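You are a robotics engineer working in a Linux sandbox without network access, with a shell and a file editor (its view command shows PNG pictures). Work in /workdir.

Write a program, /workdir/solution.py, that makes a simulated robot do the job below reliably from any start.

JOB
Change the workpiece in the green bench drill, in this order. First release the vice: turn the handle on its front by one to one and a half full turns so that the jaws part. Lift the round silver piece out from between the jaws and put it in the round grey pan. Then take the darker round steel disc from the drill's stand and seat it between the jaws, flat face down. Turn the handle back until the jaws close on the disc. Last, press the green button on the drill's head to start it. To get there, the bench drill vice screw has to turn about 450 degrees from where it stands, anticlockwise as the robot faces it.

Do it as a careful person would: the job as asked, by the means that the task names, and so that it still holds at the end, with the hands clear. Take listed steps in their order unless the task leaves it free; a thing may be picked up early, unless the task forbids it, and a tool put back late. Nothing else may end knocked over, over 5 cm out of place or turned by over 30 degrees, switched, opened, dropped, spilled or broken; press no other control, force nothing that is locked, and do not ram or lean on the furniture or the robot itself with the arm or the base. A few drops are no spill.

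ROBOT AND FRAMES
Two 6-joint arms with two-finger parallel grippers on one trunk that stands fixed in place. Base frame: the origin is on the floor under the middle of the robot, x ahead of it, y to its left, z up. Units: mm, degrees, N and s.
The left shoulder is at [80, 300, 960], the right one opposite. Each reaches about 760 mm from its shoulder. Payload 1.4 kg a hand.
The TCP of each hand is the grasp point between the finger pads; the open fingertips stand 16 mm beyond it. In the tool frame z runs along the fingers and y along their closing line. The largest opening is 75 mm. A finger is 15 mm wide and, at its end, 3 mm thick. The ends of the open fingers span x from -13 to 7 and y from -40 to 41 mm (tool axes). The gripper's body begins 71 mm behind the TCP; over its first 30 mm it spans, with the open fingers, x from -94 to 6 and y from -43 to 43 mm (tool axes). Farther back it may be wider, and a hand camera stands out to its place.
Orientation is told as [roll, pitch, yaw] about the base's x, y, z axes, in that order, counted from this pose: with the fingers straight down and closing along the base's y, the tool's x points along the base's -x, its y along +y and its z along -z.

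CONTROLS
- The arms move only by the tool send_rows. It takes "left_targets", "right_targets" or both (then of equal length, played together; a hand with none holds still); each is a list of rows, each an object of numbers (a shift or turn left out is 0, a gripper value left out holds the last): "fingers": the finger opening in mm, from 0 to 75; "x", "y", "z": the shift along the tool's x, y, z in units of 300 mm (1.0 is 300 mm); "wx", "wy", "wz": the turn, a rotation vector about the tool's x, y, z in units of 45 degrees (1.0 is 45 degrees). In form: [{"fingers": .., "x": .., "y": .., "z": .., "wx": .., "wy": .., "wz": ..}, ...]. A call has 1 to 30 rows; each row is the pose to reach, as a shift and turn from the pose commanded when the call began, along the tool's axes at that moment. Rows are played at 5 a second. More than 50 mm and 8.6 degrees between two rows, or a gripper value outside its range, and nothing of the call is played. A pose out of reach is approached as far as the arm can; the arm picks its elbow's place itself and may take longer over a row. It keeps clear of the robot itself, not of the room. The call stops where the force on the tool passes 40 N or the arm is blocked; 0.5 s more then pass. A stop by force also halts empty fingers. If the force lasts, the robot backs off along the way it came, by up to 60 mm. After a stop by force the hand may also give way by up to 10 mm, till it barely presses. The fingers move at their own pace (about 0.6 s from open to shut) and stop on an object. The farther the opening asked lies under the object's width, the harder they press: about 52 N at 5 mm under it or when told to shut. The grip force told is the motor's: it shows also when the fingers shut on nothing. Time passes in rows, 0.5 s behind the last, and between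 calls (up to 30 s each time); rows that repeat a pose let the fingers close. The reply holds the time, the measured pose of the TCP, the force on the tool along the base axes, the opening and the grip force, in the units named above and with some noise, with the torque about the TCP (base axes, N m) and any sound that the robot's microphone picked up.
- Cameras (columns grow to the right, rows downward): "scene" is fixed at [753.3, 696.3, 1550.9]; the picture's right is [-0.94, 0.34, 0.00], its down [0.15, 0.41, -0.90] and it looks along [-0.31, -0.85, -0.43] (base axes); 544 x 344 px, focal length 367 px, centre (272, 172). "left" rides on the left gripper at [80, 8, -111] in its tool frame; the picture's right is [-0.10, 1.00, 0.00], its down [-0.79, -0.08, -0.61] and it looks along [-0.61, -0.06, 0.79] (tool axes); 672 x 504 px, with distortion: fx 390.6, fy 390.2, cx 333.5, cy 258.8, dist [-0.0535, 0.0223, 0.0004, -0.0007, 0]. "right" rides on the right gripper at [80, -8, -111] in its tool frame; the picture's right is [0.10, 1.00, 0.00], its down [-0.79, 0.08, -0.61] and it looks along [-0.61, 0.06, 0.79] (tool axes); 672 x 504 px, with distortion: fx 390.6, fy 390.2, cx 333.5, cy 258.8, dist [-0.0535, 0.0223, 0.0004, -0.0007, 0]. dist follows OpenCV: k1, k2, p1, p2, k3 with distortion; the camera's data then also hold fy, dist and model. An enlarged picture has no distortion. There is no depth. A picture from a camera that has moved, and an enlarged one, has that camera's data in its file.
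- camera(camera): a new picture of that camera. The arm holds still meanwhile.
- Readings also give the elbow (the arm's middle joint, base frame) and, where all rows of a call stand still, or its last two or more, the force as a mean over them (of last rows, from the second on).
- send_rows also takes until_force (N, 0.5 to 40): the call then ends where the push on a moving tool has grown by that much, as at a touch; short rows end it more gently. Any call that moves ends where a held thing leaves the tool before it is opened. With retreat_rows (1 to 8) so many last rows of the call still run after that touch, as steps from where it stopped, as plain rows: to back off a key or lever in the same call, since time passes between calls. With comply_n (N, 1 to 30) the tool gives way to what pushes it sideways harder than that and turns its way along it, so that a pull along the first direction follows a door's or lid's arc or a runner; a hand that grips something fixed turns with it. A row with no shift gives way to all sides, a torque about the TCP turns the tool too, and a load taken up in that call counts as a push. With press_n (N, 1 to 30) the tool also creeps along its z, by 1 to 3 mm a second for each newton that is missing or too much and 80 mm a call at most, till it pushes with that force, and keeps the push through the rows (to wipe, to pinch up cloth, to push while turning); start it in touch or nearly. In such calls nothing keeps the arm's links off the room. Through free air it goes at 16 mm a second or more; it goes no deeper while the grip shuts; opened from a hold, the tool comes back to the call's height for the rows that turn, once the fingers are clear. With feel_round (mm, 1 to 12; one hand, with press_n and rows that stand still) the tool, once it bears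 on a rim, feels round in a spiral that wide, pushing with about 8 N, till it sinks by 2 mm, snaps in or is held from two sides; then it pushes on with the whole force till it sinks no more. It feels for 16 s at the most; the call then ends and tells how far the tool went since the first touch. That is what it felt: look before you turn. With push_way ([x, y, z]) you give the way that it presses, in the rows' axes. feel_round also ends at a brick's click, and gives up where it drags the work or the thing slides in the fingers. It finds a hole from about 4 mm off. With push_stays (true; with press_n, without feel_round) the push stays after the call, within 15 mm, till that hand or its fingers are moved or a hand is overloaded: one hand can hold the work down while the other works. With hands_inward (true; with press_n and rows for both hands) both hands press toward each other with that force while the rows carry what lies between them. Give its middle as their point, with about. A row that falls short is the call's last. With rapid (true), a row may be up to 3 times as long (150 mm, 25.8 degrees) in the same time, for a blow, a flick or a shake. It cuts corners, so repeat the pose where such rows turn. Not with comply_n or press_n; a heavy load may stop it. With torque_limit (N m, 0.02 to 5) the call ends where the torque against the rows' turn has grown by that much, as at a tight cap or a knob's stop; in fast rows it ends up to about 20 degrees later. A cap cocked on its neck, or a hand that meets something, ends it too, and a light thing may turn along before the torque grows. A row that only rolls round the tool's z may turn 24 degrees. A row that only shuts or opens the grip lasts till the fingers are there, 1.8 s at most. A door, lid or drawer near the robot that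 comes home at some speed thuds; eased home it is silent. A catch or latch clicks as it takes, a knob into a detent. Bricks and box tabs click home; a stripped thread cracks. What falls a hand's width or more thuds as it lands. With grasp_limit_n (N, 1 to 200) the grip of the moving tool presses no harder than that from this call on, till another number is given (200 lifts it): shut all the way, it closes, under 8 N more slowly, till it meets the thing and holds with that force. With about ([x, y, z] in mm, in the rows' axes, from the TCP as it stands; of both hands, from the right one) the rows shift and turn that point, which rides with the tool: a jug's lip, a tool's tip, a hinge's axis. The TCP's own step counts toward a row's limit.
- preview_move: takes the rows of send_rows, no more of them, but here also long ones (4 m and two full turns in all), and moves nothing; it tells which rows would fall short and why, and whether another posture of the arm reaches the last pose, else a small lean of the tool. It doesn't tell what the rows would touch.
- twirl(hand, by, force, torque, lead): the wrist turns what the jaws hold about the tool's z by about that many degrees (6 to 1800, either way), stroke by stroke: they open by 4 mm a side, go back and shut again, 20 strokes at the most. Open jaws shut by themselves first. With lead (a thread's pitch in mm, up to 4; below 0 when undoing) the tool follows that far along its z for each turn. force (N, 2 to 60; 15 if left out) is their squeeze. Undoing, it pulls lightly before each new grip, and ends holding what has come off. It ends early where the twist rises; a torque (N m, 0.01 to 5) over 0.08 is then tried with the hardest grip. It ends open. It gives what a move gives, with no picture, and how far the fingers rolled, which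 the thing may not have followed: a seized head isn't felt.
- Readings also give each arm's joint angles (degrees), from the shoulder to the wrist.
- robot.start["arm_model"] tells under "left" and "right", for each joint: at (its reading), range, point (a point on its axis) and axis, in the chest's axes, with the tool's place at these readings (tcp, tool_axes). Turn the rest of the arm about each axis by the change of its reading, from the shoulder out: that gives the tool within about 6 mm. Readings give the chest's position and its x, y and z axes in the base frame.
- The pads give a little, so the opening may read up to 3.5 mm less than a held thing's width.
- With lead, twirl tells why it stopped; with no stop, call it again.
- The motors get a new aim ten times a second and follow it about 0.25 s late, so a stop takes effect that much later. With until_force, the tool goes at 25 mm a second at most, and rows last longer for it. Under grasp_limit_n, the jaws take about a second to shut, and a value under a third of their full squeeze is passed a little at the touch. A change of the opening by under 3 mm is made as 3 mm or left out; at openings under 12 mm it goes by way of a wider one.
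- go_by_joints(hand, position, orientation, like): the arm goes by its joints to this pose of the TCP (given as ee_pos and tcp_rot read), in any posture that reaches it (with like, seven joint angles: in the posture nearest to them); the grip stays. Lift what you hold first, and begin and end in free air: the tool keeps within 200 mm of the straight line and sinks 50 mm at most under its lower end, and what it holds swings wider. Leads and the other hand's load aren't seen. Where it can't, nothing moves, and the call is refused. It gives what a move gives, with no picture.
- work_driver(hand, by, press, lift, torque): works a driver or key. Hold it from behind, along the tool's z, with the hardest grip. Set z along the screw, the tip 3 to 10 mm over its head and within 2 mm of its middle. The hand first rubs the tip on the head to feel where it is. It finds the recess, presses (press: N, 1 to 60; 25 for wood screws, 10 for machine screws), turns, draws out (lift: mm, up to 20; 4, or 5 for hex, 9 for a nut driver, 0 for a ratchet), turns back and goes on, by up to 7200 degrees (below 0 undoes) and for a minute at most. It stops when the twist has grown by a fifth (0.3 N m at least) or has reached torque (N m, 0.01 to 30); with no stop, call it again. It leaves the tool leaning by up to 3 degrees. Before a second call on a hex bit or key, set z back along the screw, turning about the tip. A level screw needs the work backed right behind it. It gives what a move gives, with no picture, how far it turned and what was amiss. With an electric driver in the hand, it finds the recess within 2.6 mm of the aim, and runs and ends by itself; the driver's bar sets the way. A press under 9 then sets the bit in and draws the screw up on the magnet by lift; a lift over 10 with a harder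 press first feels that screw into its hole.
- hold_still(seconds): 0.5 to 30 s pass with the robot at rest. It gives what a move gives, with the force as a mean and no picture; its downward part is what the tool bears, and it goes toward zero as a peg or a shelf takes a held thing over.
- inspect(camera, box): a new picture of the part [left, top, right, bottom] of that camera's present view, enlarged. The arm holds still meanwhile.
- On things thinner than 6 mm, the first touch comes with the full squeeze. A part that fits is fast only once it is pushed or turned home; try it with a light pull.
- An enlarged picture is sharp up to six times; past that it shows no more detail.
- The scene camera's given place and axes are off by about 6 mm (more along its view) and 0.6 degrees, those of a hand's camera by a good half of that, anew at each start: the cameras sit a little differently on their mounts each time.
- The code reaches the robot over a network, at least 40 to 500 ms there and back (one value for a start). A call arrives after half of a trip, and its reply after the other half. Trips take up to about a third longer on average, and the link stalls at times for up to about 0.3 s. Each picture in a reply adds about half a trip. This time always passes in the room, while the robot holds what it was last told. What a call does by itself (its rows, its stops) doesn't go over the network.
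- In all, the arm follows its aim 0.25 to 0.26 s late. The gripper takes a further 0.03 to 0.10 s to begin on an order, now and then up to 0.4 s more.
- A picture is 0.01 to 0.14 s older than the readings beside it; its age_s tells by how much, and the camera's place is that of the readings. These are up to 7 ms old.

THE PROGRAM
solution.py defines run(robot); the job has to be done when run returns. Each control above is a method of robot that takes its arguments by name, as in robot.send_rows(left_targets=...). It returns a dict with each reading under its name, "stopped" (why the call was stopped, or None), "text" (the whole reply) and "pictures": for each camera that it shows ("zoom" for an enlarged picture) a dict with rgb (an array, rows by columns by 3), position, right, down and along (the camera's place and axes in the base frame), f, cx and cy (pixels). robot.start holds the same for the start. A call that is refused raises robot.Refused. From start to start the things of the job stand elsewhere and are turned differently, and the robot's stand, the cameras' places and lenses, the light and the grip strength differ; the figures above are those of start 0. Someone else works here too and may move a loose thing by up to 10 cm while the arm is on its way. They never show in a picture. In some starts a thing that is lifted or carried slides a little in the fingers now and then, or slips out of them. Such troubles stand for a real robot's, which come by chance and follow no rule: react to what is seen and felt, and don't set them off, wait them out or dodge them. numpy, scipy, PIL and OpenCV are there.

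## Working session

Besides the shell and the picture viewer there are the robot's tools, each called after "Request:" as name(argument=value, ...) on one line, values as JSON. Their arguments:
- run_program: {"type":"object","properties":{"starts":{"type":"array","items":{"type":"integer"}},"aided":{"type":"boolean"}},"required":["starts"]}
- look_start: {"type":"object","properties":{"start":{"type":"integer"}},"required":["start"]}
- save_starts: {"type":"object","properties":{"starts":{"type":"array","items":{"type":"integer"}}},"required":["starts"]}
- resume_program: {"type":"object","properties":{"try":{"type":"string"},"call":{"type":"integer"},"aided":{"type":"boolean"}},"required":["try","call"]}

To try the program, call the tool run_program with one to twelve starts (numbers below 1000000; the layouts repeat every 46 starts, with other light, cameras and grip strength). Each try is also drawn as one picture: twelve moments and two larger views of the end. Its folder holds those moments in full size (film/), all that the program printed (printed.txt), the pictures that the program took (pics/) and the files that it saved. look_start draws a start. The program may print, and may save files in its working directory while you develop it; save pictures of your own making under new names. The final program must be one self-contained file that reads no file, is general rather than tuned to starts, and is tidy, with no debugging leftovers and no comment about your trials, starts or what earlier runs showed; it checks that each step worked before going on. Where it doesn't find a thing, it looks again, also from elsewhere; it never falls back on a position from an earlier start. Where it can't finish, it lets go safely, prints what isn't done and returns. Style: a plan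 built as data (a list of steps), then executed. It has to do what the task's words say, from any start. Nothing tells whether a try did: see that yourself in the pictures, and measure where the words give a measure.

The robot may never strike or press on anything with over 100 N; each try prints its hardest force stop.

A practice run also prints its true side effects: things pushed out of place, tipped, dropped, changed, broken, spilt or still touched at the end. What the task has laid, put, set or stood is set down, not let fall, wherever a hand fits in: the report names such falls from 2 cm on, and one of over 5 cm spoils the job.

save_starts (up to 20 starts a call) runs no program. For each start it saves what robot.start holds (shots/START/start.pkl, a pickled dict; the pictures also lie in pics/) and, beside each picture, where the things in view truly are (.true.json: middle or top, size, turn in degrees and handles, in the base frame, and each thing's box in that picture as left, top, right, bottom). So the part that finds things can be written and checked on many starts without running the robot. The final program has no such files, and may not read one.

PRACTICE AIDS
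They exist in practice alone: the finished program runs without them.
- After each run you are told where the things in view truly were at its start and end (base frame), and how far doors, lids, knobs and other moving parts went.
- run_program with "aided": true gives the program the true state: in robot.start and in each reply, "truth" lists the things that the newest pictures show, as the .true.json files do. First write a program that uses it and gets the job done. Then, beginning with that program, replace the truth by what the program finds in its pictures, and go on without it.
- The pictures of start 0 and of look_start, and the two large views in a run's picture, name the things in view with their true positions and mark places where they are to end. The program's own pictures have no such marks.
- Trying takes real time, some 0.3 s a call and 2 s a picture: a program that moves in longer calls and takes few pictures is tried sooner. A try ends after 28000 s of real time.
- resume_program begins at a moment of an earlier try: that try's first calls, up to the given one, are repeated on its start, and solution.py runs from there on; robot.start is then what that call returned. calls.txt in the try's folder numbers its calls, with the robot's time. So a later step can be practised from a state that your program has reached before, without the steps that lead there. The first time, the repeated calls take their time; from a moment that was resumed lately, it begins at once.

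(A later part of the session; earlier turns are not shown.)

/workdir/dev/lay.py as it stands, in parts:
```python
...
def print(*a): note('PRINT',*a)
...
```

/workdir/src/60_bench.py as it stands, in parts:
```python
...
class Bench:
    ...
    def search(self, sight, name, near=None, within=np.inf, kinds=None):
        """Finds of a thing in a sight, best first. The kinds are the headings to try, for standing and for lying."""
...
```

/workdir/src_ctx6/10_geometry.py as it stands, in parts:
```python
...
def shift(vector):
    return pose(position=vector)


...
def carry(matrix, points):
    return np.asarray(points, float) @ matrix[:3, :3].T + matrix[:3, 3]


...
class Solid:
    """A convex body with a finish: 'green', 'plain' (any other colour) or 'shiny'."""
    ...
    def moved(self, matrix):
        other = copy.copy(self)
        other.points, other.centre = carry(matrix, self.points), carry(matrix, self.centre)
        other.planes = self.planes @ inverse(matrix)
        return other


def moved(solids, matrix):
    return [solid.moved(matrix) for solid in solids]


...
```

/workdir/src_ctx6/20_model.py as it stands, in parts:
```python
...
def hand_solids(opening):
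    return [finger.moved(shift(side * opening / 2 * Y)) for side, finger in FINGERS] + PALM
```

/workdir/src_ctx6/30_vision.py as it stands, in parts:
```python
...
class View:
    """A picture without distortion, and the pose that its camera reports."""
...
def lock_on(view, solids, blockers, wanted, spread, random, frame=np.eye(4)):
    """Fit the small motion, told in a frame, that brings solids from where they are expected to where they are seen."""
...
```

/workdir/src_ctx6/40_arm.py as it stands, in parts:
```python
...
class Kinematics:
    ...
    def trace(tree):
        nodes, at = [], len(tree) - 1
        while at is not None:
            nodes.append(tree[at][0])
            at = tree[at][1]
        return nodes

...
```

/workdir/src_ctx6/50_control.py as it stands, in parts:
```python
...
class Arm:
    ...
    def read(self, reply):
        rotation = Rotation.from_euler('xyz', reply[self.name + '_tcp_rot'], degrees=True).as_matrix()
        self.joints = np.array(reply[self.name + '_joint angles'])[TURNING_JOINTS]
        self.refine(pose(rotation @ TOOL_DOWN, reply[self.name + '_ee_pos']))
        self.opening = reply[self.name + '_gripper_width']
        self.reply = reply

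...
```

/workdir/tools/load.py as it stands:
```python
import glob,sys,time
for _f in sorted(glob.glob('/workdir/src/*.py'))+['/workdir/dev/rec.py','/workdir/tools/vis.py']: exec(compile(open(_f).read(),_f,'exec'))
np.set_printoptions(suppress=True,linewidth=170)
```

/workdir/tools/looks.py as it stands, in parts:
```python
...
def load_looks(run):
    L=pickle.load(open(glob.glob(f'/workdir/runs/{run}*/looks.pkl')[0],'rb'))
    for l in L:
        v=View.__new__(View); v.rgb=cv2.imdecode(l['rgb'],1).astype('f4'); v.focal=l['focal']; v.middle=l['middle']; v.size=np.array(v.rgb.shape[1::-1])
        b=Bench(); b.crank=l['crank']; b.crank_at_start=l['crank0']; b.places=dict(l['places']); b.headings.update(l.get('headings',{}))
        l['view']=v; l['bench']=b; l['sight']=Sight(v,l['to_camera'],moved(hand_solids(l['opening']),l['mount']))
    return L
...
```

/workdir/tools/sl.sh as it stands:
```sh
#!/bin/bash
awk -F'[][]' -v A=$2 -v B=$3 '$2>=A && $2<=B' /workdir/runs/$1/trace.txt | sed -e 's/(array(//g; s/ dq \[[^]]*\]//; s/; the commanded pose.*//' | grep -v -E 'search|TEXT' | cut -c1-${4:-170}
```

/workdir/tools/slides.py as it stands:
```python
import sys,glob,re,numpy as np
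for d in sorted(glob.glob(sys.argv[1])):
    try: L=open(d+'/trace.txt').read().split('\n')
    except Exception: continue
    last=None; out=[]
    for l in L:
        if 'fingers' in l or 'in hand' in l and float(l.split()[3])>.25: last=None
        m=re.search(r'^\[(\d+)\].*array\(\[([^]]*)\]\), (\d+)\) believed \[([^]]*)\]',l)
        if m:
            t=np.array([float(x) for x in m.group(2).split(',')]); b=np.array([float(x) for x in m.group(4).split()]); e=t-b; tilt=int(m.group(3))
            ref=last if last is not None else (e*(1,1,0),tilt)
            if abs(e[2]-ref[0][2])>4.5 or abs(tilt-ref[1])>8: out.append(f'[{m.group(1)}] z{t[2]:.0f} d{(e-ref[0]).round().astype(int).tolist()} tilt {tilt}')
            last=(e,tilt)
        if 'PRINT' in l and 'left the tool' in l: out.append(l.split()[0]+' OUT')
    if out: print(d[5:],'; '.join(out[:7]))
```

```bash
cd /workdir && sed -n 56,326p src/30_vision.py; cat dev/full.py | head -40; cat build.sh
```

```text
class Outline:
    """Points on the visible edges of solids that are given in a camera's frame."""

    def __init__(self, view, solids, wanted, spacing=5.0):
        rows = [np.zeros((0, 4))]
        for number, solid in enumerate(solids):
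            if not wanted(solid):
                continue
            facing = (solid.planes[:, 3] > 0)[solid.sides]
            chosen = (facing[:, 0] != facing[:, 1]) | (facing.all(1) & solid.sharp & (solid.finish != 'shiny'))
            edges = solid.edges[chosen]
            ends = solid.points[edges]
            length = np.linalg.norm(ends[:, 0] - ends[:, 1], axis=1)
            direction = (ends[:, 0] - ends[:, 1]) / length[:, None]
            seen = length * np.linalg.norm(np.cross(direction, unit(ends.mean(1))), axis=1)
            steps = np.cumsum(seen * view.focal[0] / np.maximum(ends[..., 2].mean(1), 60) / spacing)
            marks = np.arange(0.5, steps[-1] if len(steps) else 0)
            which = np.searchsorted(steps, marks)
            begins = np.r_[0, steps][which]
            rows.append(np.c_[np.full(len(marks), number), edges[which], (marks - begins) / (steps[which] - begins)])
        rows = np.concatenate(rows)
        self.owner, self.ends, self.share = rows[:, 0].astype(int), rows[:, 1:3].astype(int), rows[:, 3:]
        points = self.points(solids)
        self.pixels = view.project(points)
        along = view.project(self.points(solids, 1e-3)) - self.pixels + 1e-12
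        self.normals = unit(along[:, ::-1] * (1, -1))
        self.keep((points[:, 2] > 30) & view.holds(self.pixels))
        distance = np.linalg.norm(self.points(solids), axis=1)
        met = [cast(solids, np.zeros(3), view.rays(self.pixels + side * self.normals)) for side in (-1.2, 1.2)]
        slack = 1.0 + 6 * distance / view.focal[0]
        own = [index == self.owner for index, _ in met]
        hidden = [~mine & (depth < distance - slack) for mine, (_, depth) in zip(own, met)]
        paint = np.array([float(solid.finish == 'green') for solid in solids] + [0.5])
        self.contrast = paint[met[1][0]] - paint[met[0][0]]
        names = np.array([solid.name for solid in solids] + [''])
        seam = (met[0][0] != met[1][0]) & (names[met[0][0]] == names[met[1][0]])
        self.keep((own[0] | own[1]) & ~hidden[0] & ~hidden[1] & ~seam)

    def keep(self, mask):
        for name, values in list(vars(self).items()):
            setattr(self, name, values[mask])

    def points(self, solids, further=0.0):
        every = np.concatenate([solid.points for solid in solids])
        first = np.cumsum([0] + [len(solid.points) for solid in solids])[self.owner]
        share = self.share + further
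        return every[first + self.ends[:, 0]] * (1 - share) + every[first + self.ends[:, 1]] * share

    def scores(self, view, field, solids, motions):
        """How well the outline lies on the picture's edges after each of the motions."""
        across, down = self.normals.T
        pattern = np.c_[across ** 2 - down ** 2, 2 * across * down, self.contrast[:, None] * self.normals]
        points = np.c_[self.points(solids), np.ones(len(pattern))].astype(np.float32)
        return np.concatenate([
            sample(field, view.project(points @ batch[:, :3].transpose(0, 2, 1))).reshape(len(batch), -1) @ pattern.ravel()
            for batch in np.array_split(np.asarray(motions, np.float32), len(motions) // 500 + 1)])

    def matches(self, view, reach, count=4):
        """The picture's best edges along each normal: their offsets in pixels and their strengths."""
        offsets = np.arange(-reach - 3.0, reach + 4.0)
        line = self.pixels[:, None] + offsets[:, None] * self.normals[:, None]
        along = self.normals[:, None, ::-1] * (1, -1)
        colour = np.mean([sample(view.rgb, line + side * along) for side in (-1.5, 0, 1.5)], axis=0)
        level = colour.mean(2)
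        slope = np.linalg.norm(colour[:, 2:] - colour[:, :-2], axis=2) / (level[:, 2:] + level[:, :-2] + 40)
        green = greenness(colour)
        step = (green[:, 6:] + green[:, 5:-1] - green[:, 1:-5] - green[:, :-6]) / 2
        before, middle, after = slope[:, 1:-3], slope[:, 2:-2], slope[:, 3:-1]
        sign = self.contrast[:, None]
        agree = np.clip(step * np.sign(sign) / 0.5, -1, 1)
        gate = np.where(sign == 0, UNPAINTED, np.where(abs(sign) == 1, 0.2 + 0.8 * agree, 0.5 + 0.5 * agree)).clip(0.03)
        strength = middle ** 2 / (middle ** 2 + 0.07 ** 2) * gate * (middle >= before) * (middle > after)
        strength *= view.holds(line[:, 3:-3])
        place = offsets[3:-3] + 0.5 * (after - before) / np.maximum(2 * middle - before - after, 1e-6)
        best = np.argsort(-strength, axis=1)[:, :count]
        return np.take_along_axis(place, best, 1).clip(-reach, reach), np.take_along_axis(strength, best, 1)


Fit = collections.namedtuple('Fit', 'values covariance support count')


def align(views, build, wanted, spread, start=None, reaches=(12, 6, 3)):
    """Adjust parameters until the model's edges lie on those of the pictures.

    build(parameters) gives, for each view, the solids in that camera's frame; spread is how far
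    each parameter may be from zero, or their covariance. The result tells what share of
    how many outline points the pictures bear out.
    """
    values = np.zeros(len(spread)) if start is None else np.array(start, float)
    prior = np.linalg.inv(spread if np.ndim(spread) == 2 else np.diag(np.square(spread)))
    for reach in reaches:
        scenes = build(values)
        outlines = [Outline(view, solids, wanted) for view, solids in zip(views, scenes)]
        seen = [number for number, outline in enumerate(outlines) if len(outline.owner)]
        if not seen:
            return Fit(values, np.linalg.inv(prior), 0.0, 0)
        found = [outlines[n].matches(views[n], reach) for n in seen]
        offsets, strengths = (np.concatenate(part) for part in zip(*found))
        columns = []
        for step in np.eye(len(values)) * 0.01:
            changed = build(values + step)
            columns.append(np.concatenate([
                ((views[n].project(outlines[n].points(changed[n])) - outlines[n].pixels) * outlines[n].normals).sum(1)
                for n in seen]) / 0.01)
        jacobian, change = np.array(columns).T, np.zeros(len(values))
        for width in np.geomspace(reach / 2, max(reach / 8, 0.8), 12):
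            misses = offsets - (jacobian @ change)[:, None]
            weights = strengths * np.exp(-0.5 * (misses / width) ** 2)
            weights /= weights.sum(1, keepdims=True) + 0.15
            trust = 0.25 / max(width, 1.0) ** 2
            information = trust * (jacobian.T * weights.sum(1)) @ jacobian + prior
            pull = trust * jacobian.T @ (weights * misses).sum(1) - prior @ (values + change)
            change += np.linalg.solve(information, pull)
        values = values + change
    support = (strengths * np.exp(-0.5 * (misses / 1.2) ** 2)).max(1).mean()
    return Fit(values, np.linalg.inv(information), float(support), len(offsets))


def best_apart(places, scores, distance, count):
    """The highest-scoring places that lie at least the distance apart, as indices."""
    scores, chosen = np.array(scores, float), []
    while len(chosen) < count and np.isfinite(scores).any():
        chosen.append(int(scores.argmax()))
        scores[np.linalg.norm(places - places[chosen[-1]], axis=1) < distance] = -np.inf
    return chosen


def grid(*axes):
    return np.stack(np.meshgrid(*axes, indexing='ij'), -1).reshape(-1, len(axes))


def shifts(vectors):
    matrices = np.tile(np.eye(4), (len(vectors), 1, 1))
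    matrices[:, :3, 3] = vectors
    return matrices


def is_matched(solid):
    return solid.name in MATCHED


def find_drill(view, robot_solids):
    """Where the drill stands in a picture of the whole scene: (fit, pose in the base frame), best first."""
    to_camera, field = inverse(view.pose), view.edge_field(1.8)
    machine = DRILL + SLIDING_JAW + [STAND]
    offsets = grid(np.arange(-144, 150, 12), np.arange(-144, 150, 12), [0])
    motions = shifts(offsets @ to_camera[:3, :3].T)
    places, scores = [], []
    for x, y, yaw in grid((550, 850), (-300, 0, 300), np.arange(-105, 106, 5)):
        solids = moved(machine, to_camera @ pose(turn(yaw * Z), (x, y, 0)))
        outline = Outline(view, solids, lambda solid: True, 7)
        if len(outline.owner):
            places.append(offsets + (x, y, yaw))
            scores.append(outline.scores(view, field, solids, motions))
    places, found = np.concatenate(places), []
    blockers = moved(robot_solids, to_camera)
    for x, y, yaw in places[best_apart(places * (1, 1, 5), np.concatenate(scores), 40, 6)]:
        def standing(values):
            return pose(turn((yaw + values[8]) * Z), (x + values[6], y + values[7], 0))

        fit = align([view], lambda values: [moved(machine, nudge(values) @ to_camera @ standing(values)) + blockers],
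                    lambda solid: is_matched(solid) or solid.name == 'stand', SCENE_ERROR + [20, 20, 4], None, (8, 6, 4, 3))
        found.append((fit, standing(fit.values)))
    return sorted(found, key=lambda entry: -(entry[0].support - 0.15) * entry[0].count)


def lock_on(view, solids, blockers, wanted, spread, random, frame=np.eye(4)):
    """Fit the small motion, told in a frame, that brings solids from where they are expected to where they are seen."""
    def build(values):
        return [moved(solids, frame @ nudge(values) @ inverse(frame)) + blockers]

    scene = solids + blockers
    outline = Outline(view, scene, wanted, 8)
    starts = [np.zeros(6)]
    if len(outline.owner) > 10:
        guesses = random.multivariate_normal(np.zeros(6), 1.5 * spread, 10000)
        motions = shifts(guesses[:, :3])
        motions[:, :3, :3] = Rotation.from_rotvec(guesses[:, 3:], degrees=True).as_matrix()
        starts.append(guesses[outline.scores(view, view.edge_field(3), scene, frame @ motions @ inverse(frame)).argmax()])
    fits = [align([view], build, wanted, spread, start, (12, 7, 4, 3)) for start in starts]
    return max(fits, key=lambda fit: fit.support - 0.001 * fit.values @ np.linalg.solve(spread, fit.values))


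Find = collections.namedtuple('Find', 'merit place heading')


class Sight:
    """A view whose camera has a known place in the drill's frame; sure if the view itself bears that out."""

    def __init__(self, view, to_camera, blockers, sure=True):
        self.view, self.to_camera, self.blockers, self.sure = view, to_camera, blockers, sure

    def eye(self):
        return inverse(self.to_camera)[:3, 3]

    def scene(self, solids):
        return moved(solids, self.to_camera) + self.blockers

    def fit(self, build, others, spread, reaches=(8, 5, 3)):
        """Align the solids that build(values) gives, in the drill's frame, among the others."""
        rest, names = self.scene(others), {solid.name for solid in build(np.zeros(len(spread)))}
        return align([self.view], lambda values: [moved(build(values), self.to_camera) + rest],
                     lambda solid: solid.name in names, spread, None, reaches)

    def face(self, shape, others):
        """Pixels spread over a shape, and which of them are in plain view, from high enough above it."""
        spokes = shape.points[::len(shape.points) // 16] - shape.centre
        points = carry(self.to_camera, shape.centre + np.concatenate([share * spokes for share in (0.25, 0.55, 0.8)]))
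        pixels, rays = self.view.project(points), unit(points)
        plain = cast(self.scene([shape] + others), np.zeros(3), rays)[0] == 0
        return pixels, plain & self.view.holds(pixels) & (rays @ self.to_camera[:3, 2] < -GRAZING)

    def merit(self, name, place, heading, others):
        """How much the picture shows a thing: an edge all round, and within it no green and no edges but a lying piece's streaks."""
        shape = figure(name, heading).moved(shift(place))
        view, scene = self.view, self.scene([shape] + others)
        pixels, plain = self.face(shape, others)
        outline = Outline(view, scene, lambda solid: solid is scene[0], 3)
        if plain.mean() < 0.25 or len(outline.owner) < 8:
            return 0.0
        outline.contrast[:] = 0
        offsets, strengths = outline.matches(view, 4)
        edge = (strengths * np.exp(-0.5 * (offsets / 1.5) ** 2)).max(1).mean() / UNPAINTED
        within = sample(view.edge_field(1.0), pixels[None, plain])[0, :, :2]
        rough = np.linalg.norm(within, axis=1).mean()
        if heading is not None:
            ends = view.project(carry(self.to_camera, shape.centre + np.outer((-5, 5), turn(heading * Z) @ X)))
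            across, down = unit(ends[1] - ends[0])
            rough = (rough + within.mean(0) @ (across ** 2 - down ** 2, 2 * across * down)) / 2
        return float((edge - rough) * (1 - greenness(sample(view.rgb, pixels[None, plain])).mean()) * min(1, 0.35 + plain.mean()))

    def scan(self, shape, field, places, scale):
        """How well a shape's outline lies on the picture's edges at each of the places."""
        scores, spacing = np.full(len(places), -np.inf), float(np.clip(shape.radius * scale / 10, 1.5, 6))
        _, cell = np.unique(places // 40, axis=0, return_inverse=True)
        for members in (np.flatnonzero(cell.ravel() == number) for number in range(cell.max() + 1)):
            middle = places[members].mean(0)
            solids = [shape.moved(self.to_camera @ shift(middle))]
            outline = Outline(self.view, solids, lambda _: True, spacing)
            if len(outline.owner) > 8:
                outline.contrast *= 2
                motions = shifts((places[members] - middle) @ self.to_camera[:3, :3].T)
                scores[members] = outline.scores(self.view, field, solids, motions) / (len(outline.owner) + 10)
        return scores

    def search(self, name, others, places, headings):
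        """The likeliest of the places and headings for a thing, each refined: finds, best first."""
        view, rest, shapes = self.view, self.scene(others), [figure(name, heading) for heading in headings]
        seen = carry(self.to_camera, places + shapes[0].centre)
        inside = view.holds(view.project(seen), -20) & (seen[:, 2] > 60) & (unit(seen) @ self.to_camera[:3, 2] < -GRAZING)
        if not inside.any():
            return []
        places, seen = places[inside], seen[inside]
        scale = view.focal[0] / np.median(seen[:, 2])
        field = view.edge_field(float(np.clip(1.5 * scale, 1.0, 4.0)))
        scores = np.array([self.scan(shape, field, places, scale) for shape in shapes])
        marks = lathe(np.zeros(3), Z, [(0, 0.8 * TOPS[name].radius)], 4) @ self.to_camera[:3, :3].T
        depths = np.array([cast(rest, np.zeros(3), unit(seen + mark))[1] for mark in marks])
        scores[:, (depths < np.linalg.norm(seen, axis=1) - TOPS[name].radius).all(0)] = -np.inf
        levels = [np.where(places[:, 2] == level, scores.max(0), -np.inf) for level in np.unique(places[:, 2])]
        finds = []
        for index in (index for level in levels for index in best_apart(places, level, 10, 6 if np.isfinite(level).sum() > 1500 else 4)):
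            place, heading = places[index], headings[scores[:, index].argmax()]
            shape = figure(name, heading)
            fit = self.fit(lambda values: [shape.moved(pose(turn(values[2] * Z), place + (*values[:2], 0)))], others,
                           [5, 5, 0.01 if heading is None else 12], np.clip(np.array([5, 3, 2]) * scale, 3, 14).round())
            place, heading = place + (*fit.values[:2], 0), None if heading is None else heading + fit.values[2]
            finds.append(Find(self.merit(name, place, heading, others), place, heading))
        return sorted(finds, key=lambda find: -find.merit)
_print=print
def print(*a): note('PRINT',*a)
run=traced(run)
#!/bin/bash
# ./build.sh -> final ; ./build.sh dev/eN.py -> traced development build
cd /workdir
if [ -z "$1" ]; then cat src/*.py > solution.py; else cat src/*.py dev/rec.py dev/trace.py $1 > solution.py; fi
python -c "import ast;ast.parse(open('solution.py').read())"
```

```bash
cd /workdir && for x in "022_start107 98 112" "023_start136 93 108" "023_start133 139 150"; do echo $x; tools/sl.sh $x 160 | grep -v -E 'settle|evid' | sed -e 's/ F \[[^]]*\]//'; done; cat dev/trace.py
```

```text
022_start107 98 112
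[98]   follow 2 miss [-1.   0.6  0. ]
[99] fingers 0.0 -> 39.0 tool [-125.9   -2.2  950.1]
[100]   follow 5 miss [ 1.5 -0.6  0.2] 38.8 [-122.3,   -3.8,  930. ]), 1) believed [-121.4   -0.9  945.3]
[100] choose right [-245.5 -132.1  774. ] tuple
[101]   follow 14 miss [-1.9 -1.5 -2. ] 38.8 [-307.5, -196.7,  928. ]), 1) believed [-307.1 -193.6  943.4]
[102]   follow 5 miss [-3.7 -2.7 -3.9] 38.8 [-308., -198.,  830.]), 0) believed [-309.  -194.9  844.3]
[103] look#19 right sup 0.45 175 nudge [ 1.4 -1.2  0.1 -0.1  0.2 -0.3] tool [-311.1 -199.3  867.9]
[103] in hand 0.35 78 [11.9 -0.3  8.5  0.1 -1.5 -0.1]
[104]   follow 1 miss [-0.4 -0.9 -2.2] 38.8 [-304.1, -191.3,  839. ]), 1) believed [-302.8 -189.7  841.2]
[105]   follow 1 miss [0.8 0.3 1.8] 38.8 [-302. , -188.4,  844. ]), 2) believed [-300.4 -187.2  847. ]
[106]   follow 9 miss [2.  0.2 1.2] 38.8 [-242.9, -128.5,  822. ]), 0) believed [-240.9 -128.1  822.2]
[107] look#20 right sup 0.44 260 nudge [-0.8 -0.9  1.1 -0.2 -0.2  0. ] tool [-245.5 -130.2  859.9]
[107] in hand 0.38 78 [ 0.3 -0.  -0.4  0.   0.1  0. ]
[108]   follow 11 miss [ 1.3 -1.3  0.2] 38.8 [-240.7, -128.8,  780. ]), 0) believed [-241.8 -129.7  781.2]
[109]   follow 3 miss [1.4 2.4 3.9] 38.8 [-239.1, -127.2,  774. ]), 0) believed [-240.1 -126.8  774.9]
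[110]   follow 2 miss [3.6 4.7 8.3] 38.8 [-237. , -124.3,  774. ]), 0) believed [-237.4 -124.1  774.4]
[111] fingers 58.0 -> 57.8 tool [-241.1 -127.1  810.2]
[112]   follow 15 miss [0.8 1.5 2.6]
[112] choose right [ 37.    3.9 116.3  30.8  98.5  13.4]
023_start136 93 108
[93]   follow 1 miss [-0.8  0.8  1.3]
[94] fingers 0.0 -> 39.1 tool [-125.3   -0.7  950.2]
[95]   follow 4 miss [ 1.2 -0.9 -1.4] 38.8 [-121.4,   -0.3,  928. ]), 0) believed [-118.3    1.7  943.6]
[95] choose right [-236.5  -76.1  774. ] tuple
[96]   follow 11 miss [-0.6 -2.4  0.9] 38.8 [-282. , -155.5,  929. ]), 1) believed [-279.3 -151.4  944.4]
[97]   follow 5 miss [-0.9 -1.7 -1.2] 38.8 [-280.1, -154.9,  833. ]), 1) believed [-279.6 -150.7  847.8]
[98] look#17 right sup 0.45 455 nudge [ 0.8 -0.  -0.1  0.1  0.3  0.1] tool [-281.5 -156.2  870.5]
[98] in hand 0.39 72 [12.1  0.2  9.   0.1  0.5 -0.1]
[99]   follow 1 miss [-1.2 -0.3 -0.6] 38.8 [-279.3, -151.4,  842. ]), 1) believed [-278.2 -147.9  842.6]
[100]   follow 9 miss [2.3 1.1 1.3] 38.8 [-232.9,  -77. ,  822. ]), 0) believed [-232.3  -72.8  822.3]
[101] look#18 right sup 0.4 511 nudge [ 1.  -0.4  1.  -0.2 -0.   0. ] tool [-234.8  -79.1  860. ]
[101] in hand 0.4 72 [ 0.9 -0.1 -0.5 -0.  -1.4  0.1]
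[102]   follow 10 miss [ 1.9 -0.4  0.4] 38.8 [-233.2,  -76.1,  782. ]), 1) believed [-233.   -74.2  781.4]
[103]   follow 3 miss [1.3 1.9 2.4] 38.8 [-232. ,  -73.5,  774. ]), 1) believed [-231.5  -72.1  773.4]
[104]   follow 2 miss [2.6 3.6 6.4] 38.8 [-230.5,  -71.9,  774. ]), 0) believed [-229.8  -70.   772.5]
[105] fingers 58.0 -> 57.8 tool [-232.8  -74.7  809.1]
[106]   follow 15 miss [0.7 1.6 2.8]
[106] choose right [ 26.9   9.1 109.5  31.8  84.1 -14.1]
[107]   follow 4 miss [ 0.7 -0.4 -1.5]
[108] look#19 right sup 0.45 413 nudge [-0.5 -0.   0.9 -0.   0.   0.1] tool [-294.5 -153.3  924.2]
[108] located silver piece [-231.5  -72.5  774. ] None true [-230.5,  -71.9,  774. ]), 0)
[108] PRINT done: put the silver piece in the pan
[108] choose right [ 48.7  16.7 103.2  30.   94.8   4.9]
023_start133 139 150
[139]   follow 1 miss [-1.  -1.6  5.5] 39.1 [ -6.5,  -3.1, 946. ]), 1) believed [ -4.5  -1.4 947.5]
[140] look#27 right sup 0.49 600 nudge [-1.2  0.7  0.3 -0.3  0.2 -0.3] tool [ -8.   -4.6 964.4]
[140] in hand 0.33 56 [-11.3  -0.9  -2.9  -0.   -1.8   0.1]
[141]   follow 4 miss [-1.6  0.1  3.2] 39.1 [ -6.2,  -4.1, 928. ]), 2) believed [ -5.2   0.1 941.2]
[142] look#28 right sup 0.44 665 nudge [ 2.2 -0.   0.2 -0.1  0.1 -0.1] tool [ -7.5  -4.9 947.8]
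[143]   follow 3 miss [0.1 0.5 1.8] 39.1 [ -6.2,  -4.1, 921. ]), 2) believed [ -3.2  -1.3 933.6]
[144]   follow 2 miss [-0.1  0.1  1.2] 39.1 [ -6.2,  -4.1, 917. ]), 1) believed [ -3.4  -1.7 928. ]
[145] fingers 42.4 -> 42.0 tool [ -8.   -4.5 936.2]
[146]   follow 10 miss [ 0.6  1.4 -1.7]
[146] choose right [18.5 38.  52.4 42.5 88.5 -0.6]
[147]   follow 6 miss [ 0.8 -0.  -2. ]
[148] look#29 right sup 0.47 635 nudge [ 0.4 -1.7 -0.4  0.1  0.   0.1] tool [-103.7  -78.3 1023.5]
[148] located steel disc [ -4.4  -0.7 910. ] None true [ -6.9,  -2.2, 910. ]), 0)
[148] PRINT done: seat the steel disc between the jaws
[148] choose left int64 int64 -161.9
[149]   follow 11 miss [-0.8 -0.3  0.3]
[150]   follow 24 miss [-2.7  1.1 -2.6]


# ---- development only: traces of calls with the truth beside them
import pickle, time, functools
np.set_printoptions(suppress=True, linewidth=170, precision=1)
class Tr:
    lines=[]; moves=[]; truth=None; looks=[]; t0=time.time(); n=0; depth=0
def note(*a):
    Tr.lines.append(f'[{Tr.n}] '+' '.join(str(round(float(x),2)) if isinstance(x,(float,np.floating)) else str(x) for x in a))
class Spy:
    def __init__(s,robot):
        s._r=robot; s.start=robot.start; s.Refused=robot.Refused; s.log=[]; Tr.truth={}; s.take(robot.start)
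        Tr.D=truth_frame(robot.start['truth']) if robot.start.get('truth') else None
    def take(s,r):
        for t in r.get('truth') or []:
            if 'centre' in t: Tr.truth[t['name']]=t
    def __getattr__(s,k):
        f=getattr(s._r,k)
        def g(**kw):
            r=f(**kw); Tr.n+=1; s.take(r); s.log.append((k,kw,{a:b for a,b in r.items() if a not in('pictures',)}))
            extra=[l for l in r['text'].split('\n') if l and not l.startswith(('stops so far','t:','left_','right_','chest','left joints','right joints'))] if k=='send_rows' else []
            if extra or r['stopped']: note('   TEXT',extra,r['stopped'])
            return r
        return g
def tplace(name):
    t=Tr.truth.get({'silver piece':'aluminium billet','steel disc':'steel billet','pan':'drip pan'}[name])
    if t is None or Tr.D is None: return None
    p=carry(inverse(Tr.D),t['centre']); p[2]=t['foot_top_z'][0]; return p,t['tilt']
def tcrank():
    t=Tr.truth.get('bench drill vice screw'); return None if t is None else round(469.4-t['now'],1)
def hook(cls,name,after):
    f=getattr(cls,name)
    @functools.wraps(f)
    def g(*a,**k):
        r=f(*a,**k); after(r,*a,**k); return r
    setattr(cls,name,g)
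_pc=lock_on
def lock_on(view,solids,blockers,wanted,*a):
    fit=_pc(view,solids,blockers,wanted,*a); Tr.fit=fit
    if wanted is not is_matched: note('in hand',fit.support,fit.count,fit.values)
    return fit
def _look(r,arm,solids,blockers):
    f=Tr.fit; note(f'look#{len(Tr.looks)}',arm.name,'sup',f.support,f.count,'nudge',f.values,'tool',arm.tool()[:3,3])
    Tr.looks.append(dict(rgb=r.view.rgb.astype('u1'),focal=r.view.focal,middle=r.view.middle,to_camera=r.to_camera,mount=arm.mount,opening=arm.opening,crank=Tr.w.bench.crank,crank0=Tr.w.bench.crank_at_start,
        places=dict(Tr.w.bench.places),headings=dict(Tr.w.bench.headings),held=None if arm.held is None else (arm.held.name,arm.held.points),arm=arm.name,n=Tr.n,truth={k:tplace(k) for k in TOPS},tcrank=tcrank(),tool=arm.tool()))
hook(Arm,'look',_look)
hook(Arm,'fingers',lambda r,arm,o:note('fingers',o,'->',r,'tool',arm.tool()[:3,3],'F',arm.force()))
hook(Arm,'settle',lambda r,arm,t,tol:note('settle',arm.tool()[:3,3]-t[:3,3]))
def _follow(r,arm,p,*a,**k):
    Tr.moves.append(dict(n=Tr.n,arm=arm.name,rows=len(p),dq=arm.joints-arm.goal,lead=arm.lead.copy(),bias=arm.bias.copy(),weight=arm.weight,q=arm.joints.copy(),aim=arm.aim.copy(),sag=arm.sag(arm.joints),opening=arm.opening,fine=bool(a)))
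hook(Arm,'follow',_follow)
hook(Arm,'follow',lambda r,arm,p,*a,**k:note('  follow',len(p),'miss',arm.tool()[:3,3]-arm.chain(arm.goal)[0][:3,3],'dq',arm.joints-arm.goal,'F',arm.force(),*(('crank',Tr.w.crank_in_hand(arm),tcrank()) if 10<arm.opening<22 else (arm.opening,tplace(arm.held.name),'believed',carry(arm.tool()@inverse(Tr.w.grip),(0,0,0))) if arm.held else ())))
hook(Bench,'measure_crank',lambda r,b,s,w:note('crank',b.crank,'true',tcrank(),r and (round(r.support,2),r.count,r.values)))
hook(Bench,'search',lambda r,b,s,name,*a,**k:note('search',name,[(round(float(m),2),p.round(1).tolist(),h and round(h)) for m,p,h in r[:2]],'true',tplace(name)))
hook(Cell,'choose',lambda r,c,o,*t:note('choose',r[0].name,*[np.round(x,1) if isinstance(x,(float,np.ndarray)) and np.size(x)<7 else type(x).__name__ for x in r[1:]]))
hook(Cell,'evidence',lambda r,c,s,name,f:note('evidence',len(s),r.merit,r.place,r.heading))
hook(Cell,'locate',lambda r,c,name:note('located',name,c.bench.places[name],c.bench.headings[name],'true',tplace(name)))
hook(Worker,'push',lambda r,w,name,arm,poses,end:note('pushed',name,'to',end,'true',tplace(name)))
hook(Cell,'__init__',lambda r,c,robot:setattr(Tr,'w',c))
def traced(body):
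    def run(robot):
        spy=Spy(robot)
        try: body(spy)
        except Exception:
            import traceback; note(traceback.format_exc()); print(traceback.format_exc()[-400:])
        finally:
            note('real time',time.time()-Tr.t0,'cpu',time.process_time())
            open('trace.txt','w').write('\n'.join(Tr.lines)+'\n'); pickle.dump(spy.log,open('log.pkl','wb'))
            for l in Tr.looks: l['rgb']=cv2.imencode('.jpg',l['rgb'],[1,97])[1]
            pickle.dump(Tr.looks,open('looks.pkl','wb')); pickle.dump(Tr.moves,open('moves.pkl','wb'))
    return run
```

```bash
cd /workdir && export OMP_NUM_THREADS=1 && cp -r src src_ctx7 && cat > dev/t_exam.py <<'E'
import sys
pat=sys.argv[1]; sys.argv=['x']
exec(open('/workdir/tools/looks.py').read())
import re
rnd=np.random.default_rng(0); rows=[]
for d in sorted(glob.glob(pat)):
    run=d.split('/')[-1]; L=load_looks(run+'/'[:0]) if False else None
    Lp=pickle.load(open(d+'/looks.pkl','rb')); T=open(d+'/trace.txt').read().split('\n')
    ids=[int(re.search(r'look#(\d+)',T[i-1]).group(1)) for i,l in enumerate(T) if 'in hand' in l and 'look#' in T[i-1]]
    for i in ids:
        l=Lp[i]; name=l['held'][0]
        if l['truth'][name][1] not in range(0,12) and l['truth'][name][1]<170: continue
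        v=View.__new__(View); v.rgb=cv2.imdecode(l['rgb'],1).astype('f4'); v.focal=l['focal']; v.middle=l['middle']; v.size=np.array(v.rgb.shape[1::-1])
        held=Solid(name,'shiny',l['held'][1]); down=-l['tool'][2,:3]; blockers=moved(hand_solids(l['opening']),l['mount'])
        sl=np.r_[3.5*down,0,0,0]; spread=np.diag(np.square([0.9,0.7,0.9,0.7,2.0,0.7]))+np.outer(sl,sl)
        true=carry(l['tool'],held.points)[:,2].min()-l['truth'][name][0][2]; r=[true]
        for slid in (0,9,18):
            piece=held.moved(shift(slid*down))
            fit=lock_on(v,[piece.moved(l['mount'])],blockers,lambda s:s.name==name,spread,rnd,l['mount']@shift(piece.centre))
            r+=[fit.support,slid+fit.values[:3]@down]
        rows.append((run,i,name,np.degrees(np.arccos(down[2])),r))
pickle.dump(rows,open('/workdir/v/exam_%s.pkl'%pat[5:8],'wb'))
E
(python3 dev/t_exam.py 'runs/022*' & python3 dev/t_exam.py 'runs/023*'; wait; python3 dev/t_exam.py 'runs/024*'); cat > dev/t_exam2.py <<'E'
import pickle,glob,numpy as np
np.set_printoptions(precision=2,suppress=True,linewidth=170)
rows=sum((pickle.load(open(f,'rb')) for f in sorted(glob.glob('/workdir/v/exam_*.pkl'))),[])
R=np.array([r[4] for r in rows]); print(len(R))
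for run,i,name,tilt,r in rows:
    r=np.array(r); b=1+2*np.argmax(r[1::2])
    if abs(r[0])>6 or r[1]<.25 or abs(r[2]-r[0])>5 or abs(r[b+1]-r[0])>5: print(run,i,name[:6],round(tilt),r)
E
python3 dev/t_exam2.py
```

```text
165
022_start107 14 silver 76 [0.18 0.37 2.13 0.4  7.31 0.39 7.43]
022_start107 19 silver 50 [15.67  0.3  14.04  0.3  14.11  0.3  14.18]
022_start112 20 silver 44 [2.39 0.24 0.12 0.18 5.42 0.14 7.35]
022_start112 26 steel  50 [11.33  0.48  4.52  0.48  4.57  0.48  4.59]
022_start112 30 steel  75 [-0.36  0.26  1.61  0.27 18.16  0.27 18.27]
022_start116 29 steel  80 [-0.51  0.18 -0.53  0.18  1.09  0.16 27.09]
022_start117 27 steel  80 [ 0.14  0.2  -1.08  0.2  -0.56  0.11  6.94]
022_start118 27 steel  80 [ -0.1    0.19 -16.86   0.07  16.25   0.1   17.99]
022_start124 35 steel  75 [ 0.05  0.24 -0.27  0.13 16.45  0.13 16.7 ]
022_start128 32 steel  75 [-0.37  0.24  0.54  0.17 21.79  0.18 22.17]
023_start120 30 steel  75 [-0.06  0.22  0.79  0.16  1.85  0.19 22.89]
023_start129 26 steel  75 [ 0.92  0.24  0.17  0.24  0.49  0.16 29.39]
023_start130 12 silver 76 [0.56 0.32 2.55 0.38 6.34 0.38 6.34]
023_start130 27 steel  76 [-0.23  0.36 -9.48  0.3   0.18  0.3   0.32]
023_start132 27 steel  80 [-0.72  0.16 -0.8   0.17 -0.59  0.08 18.77]
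023_start133 27 steel  75 [ -0.31   0.29 -11.64   0.27  -0.48   0.2   20.96]
023_start134 17 silver 42 [ 1.08  0.22 -1.02  0.22 -0.99  0.15  7.76]
023_start135 13 silver 77 [ 0.05  0.37 -6.53  0.37 -6.46  0.33 11.2 ]
023_start136 17 silver 50 [15.22  0.36 15.2   0.36 15.23  0.36 15.28]
024_start129 27 steel  76 [1.41 0.22 1.36 0.22 1.67 0.21 1.78]
024_start19 12 silver 86 [ -0.37   0.31 -15.51   0.22   5.16   0.21   5.87]
024_start19 42 steel  85 [ 0.59  0.19  0.77  0.15  2.37  0.14 13.57]
024_start21 27 steel  75 [ 0.32  0.24  0.3   0.24  0.5   0.08 28.88]
024_start48 14 silver 77 [ 2.08  0.35  3.74  0.35  3.79  0.37 14.68]
024_start48 29 steel  75 [ 0.33  0.24 -0.44  0.25 -0.22  0.16 19.71]
024_start50 33 steel  80 [ 0.41  0.16  1.01  0.16  1.41  0.14 21.36]
024_start58 27 steel  75 [-0.14  0.29  0.72  0.38 20.18  0.39 20.23]
024_start99 33 steel  80 [-0.34  0.24 -0.63  0.23 -0.46  0.16 25.88]
```

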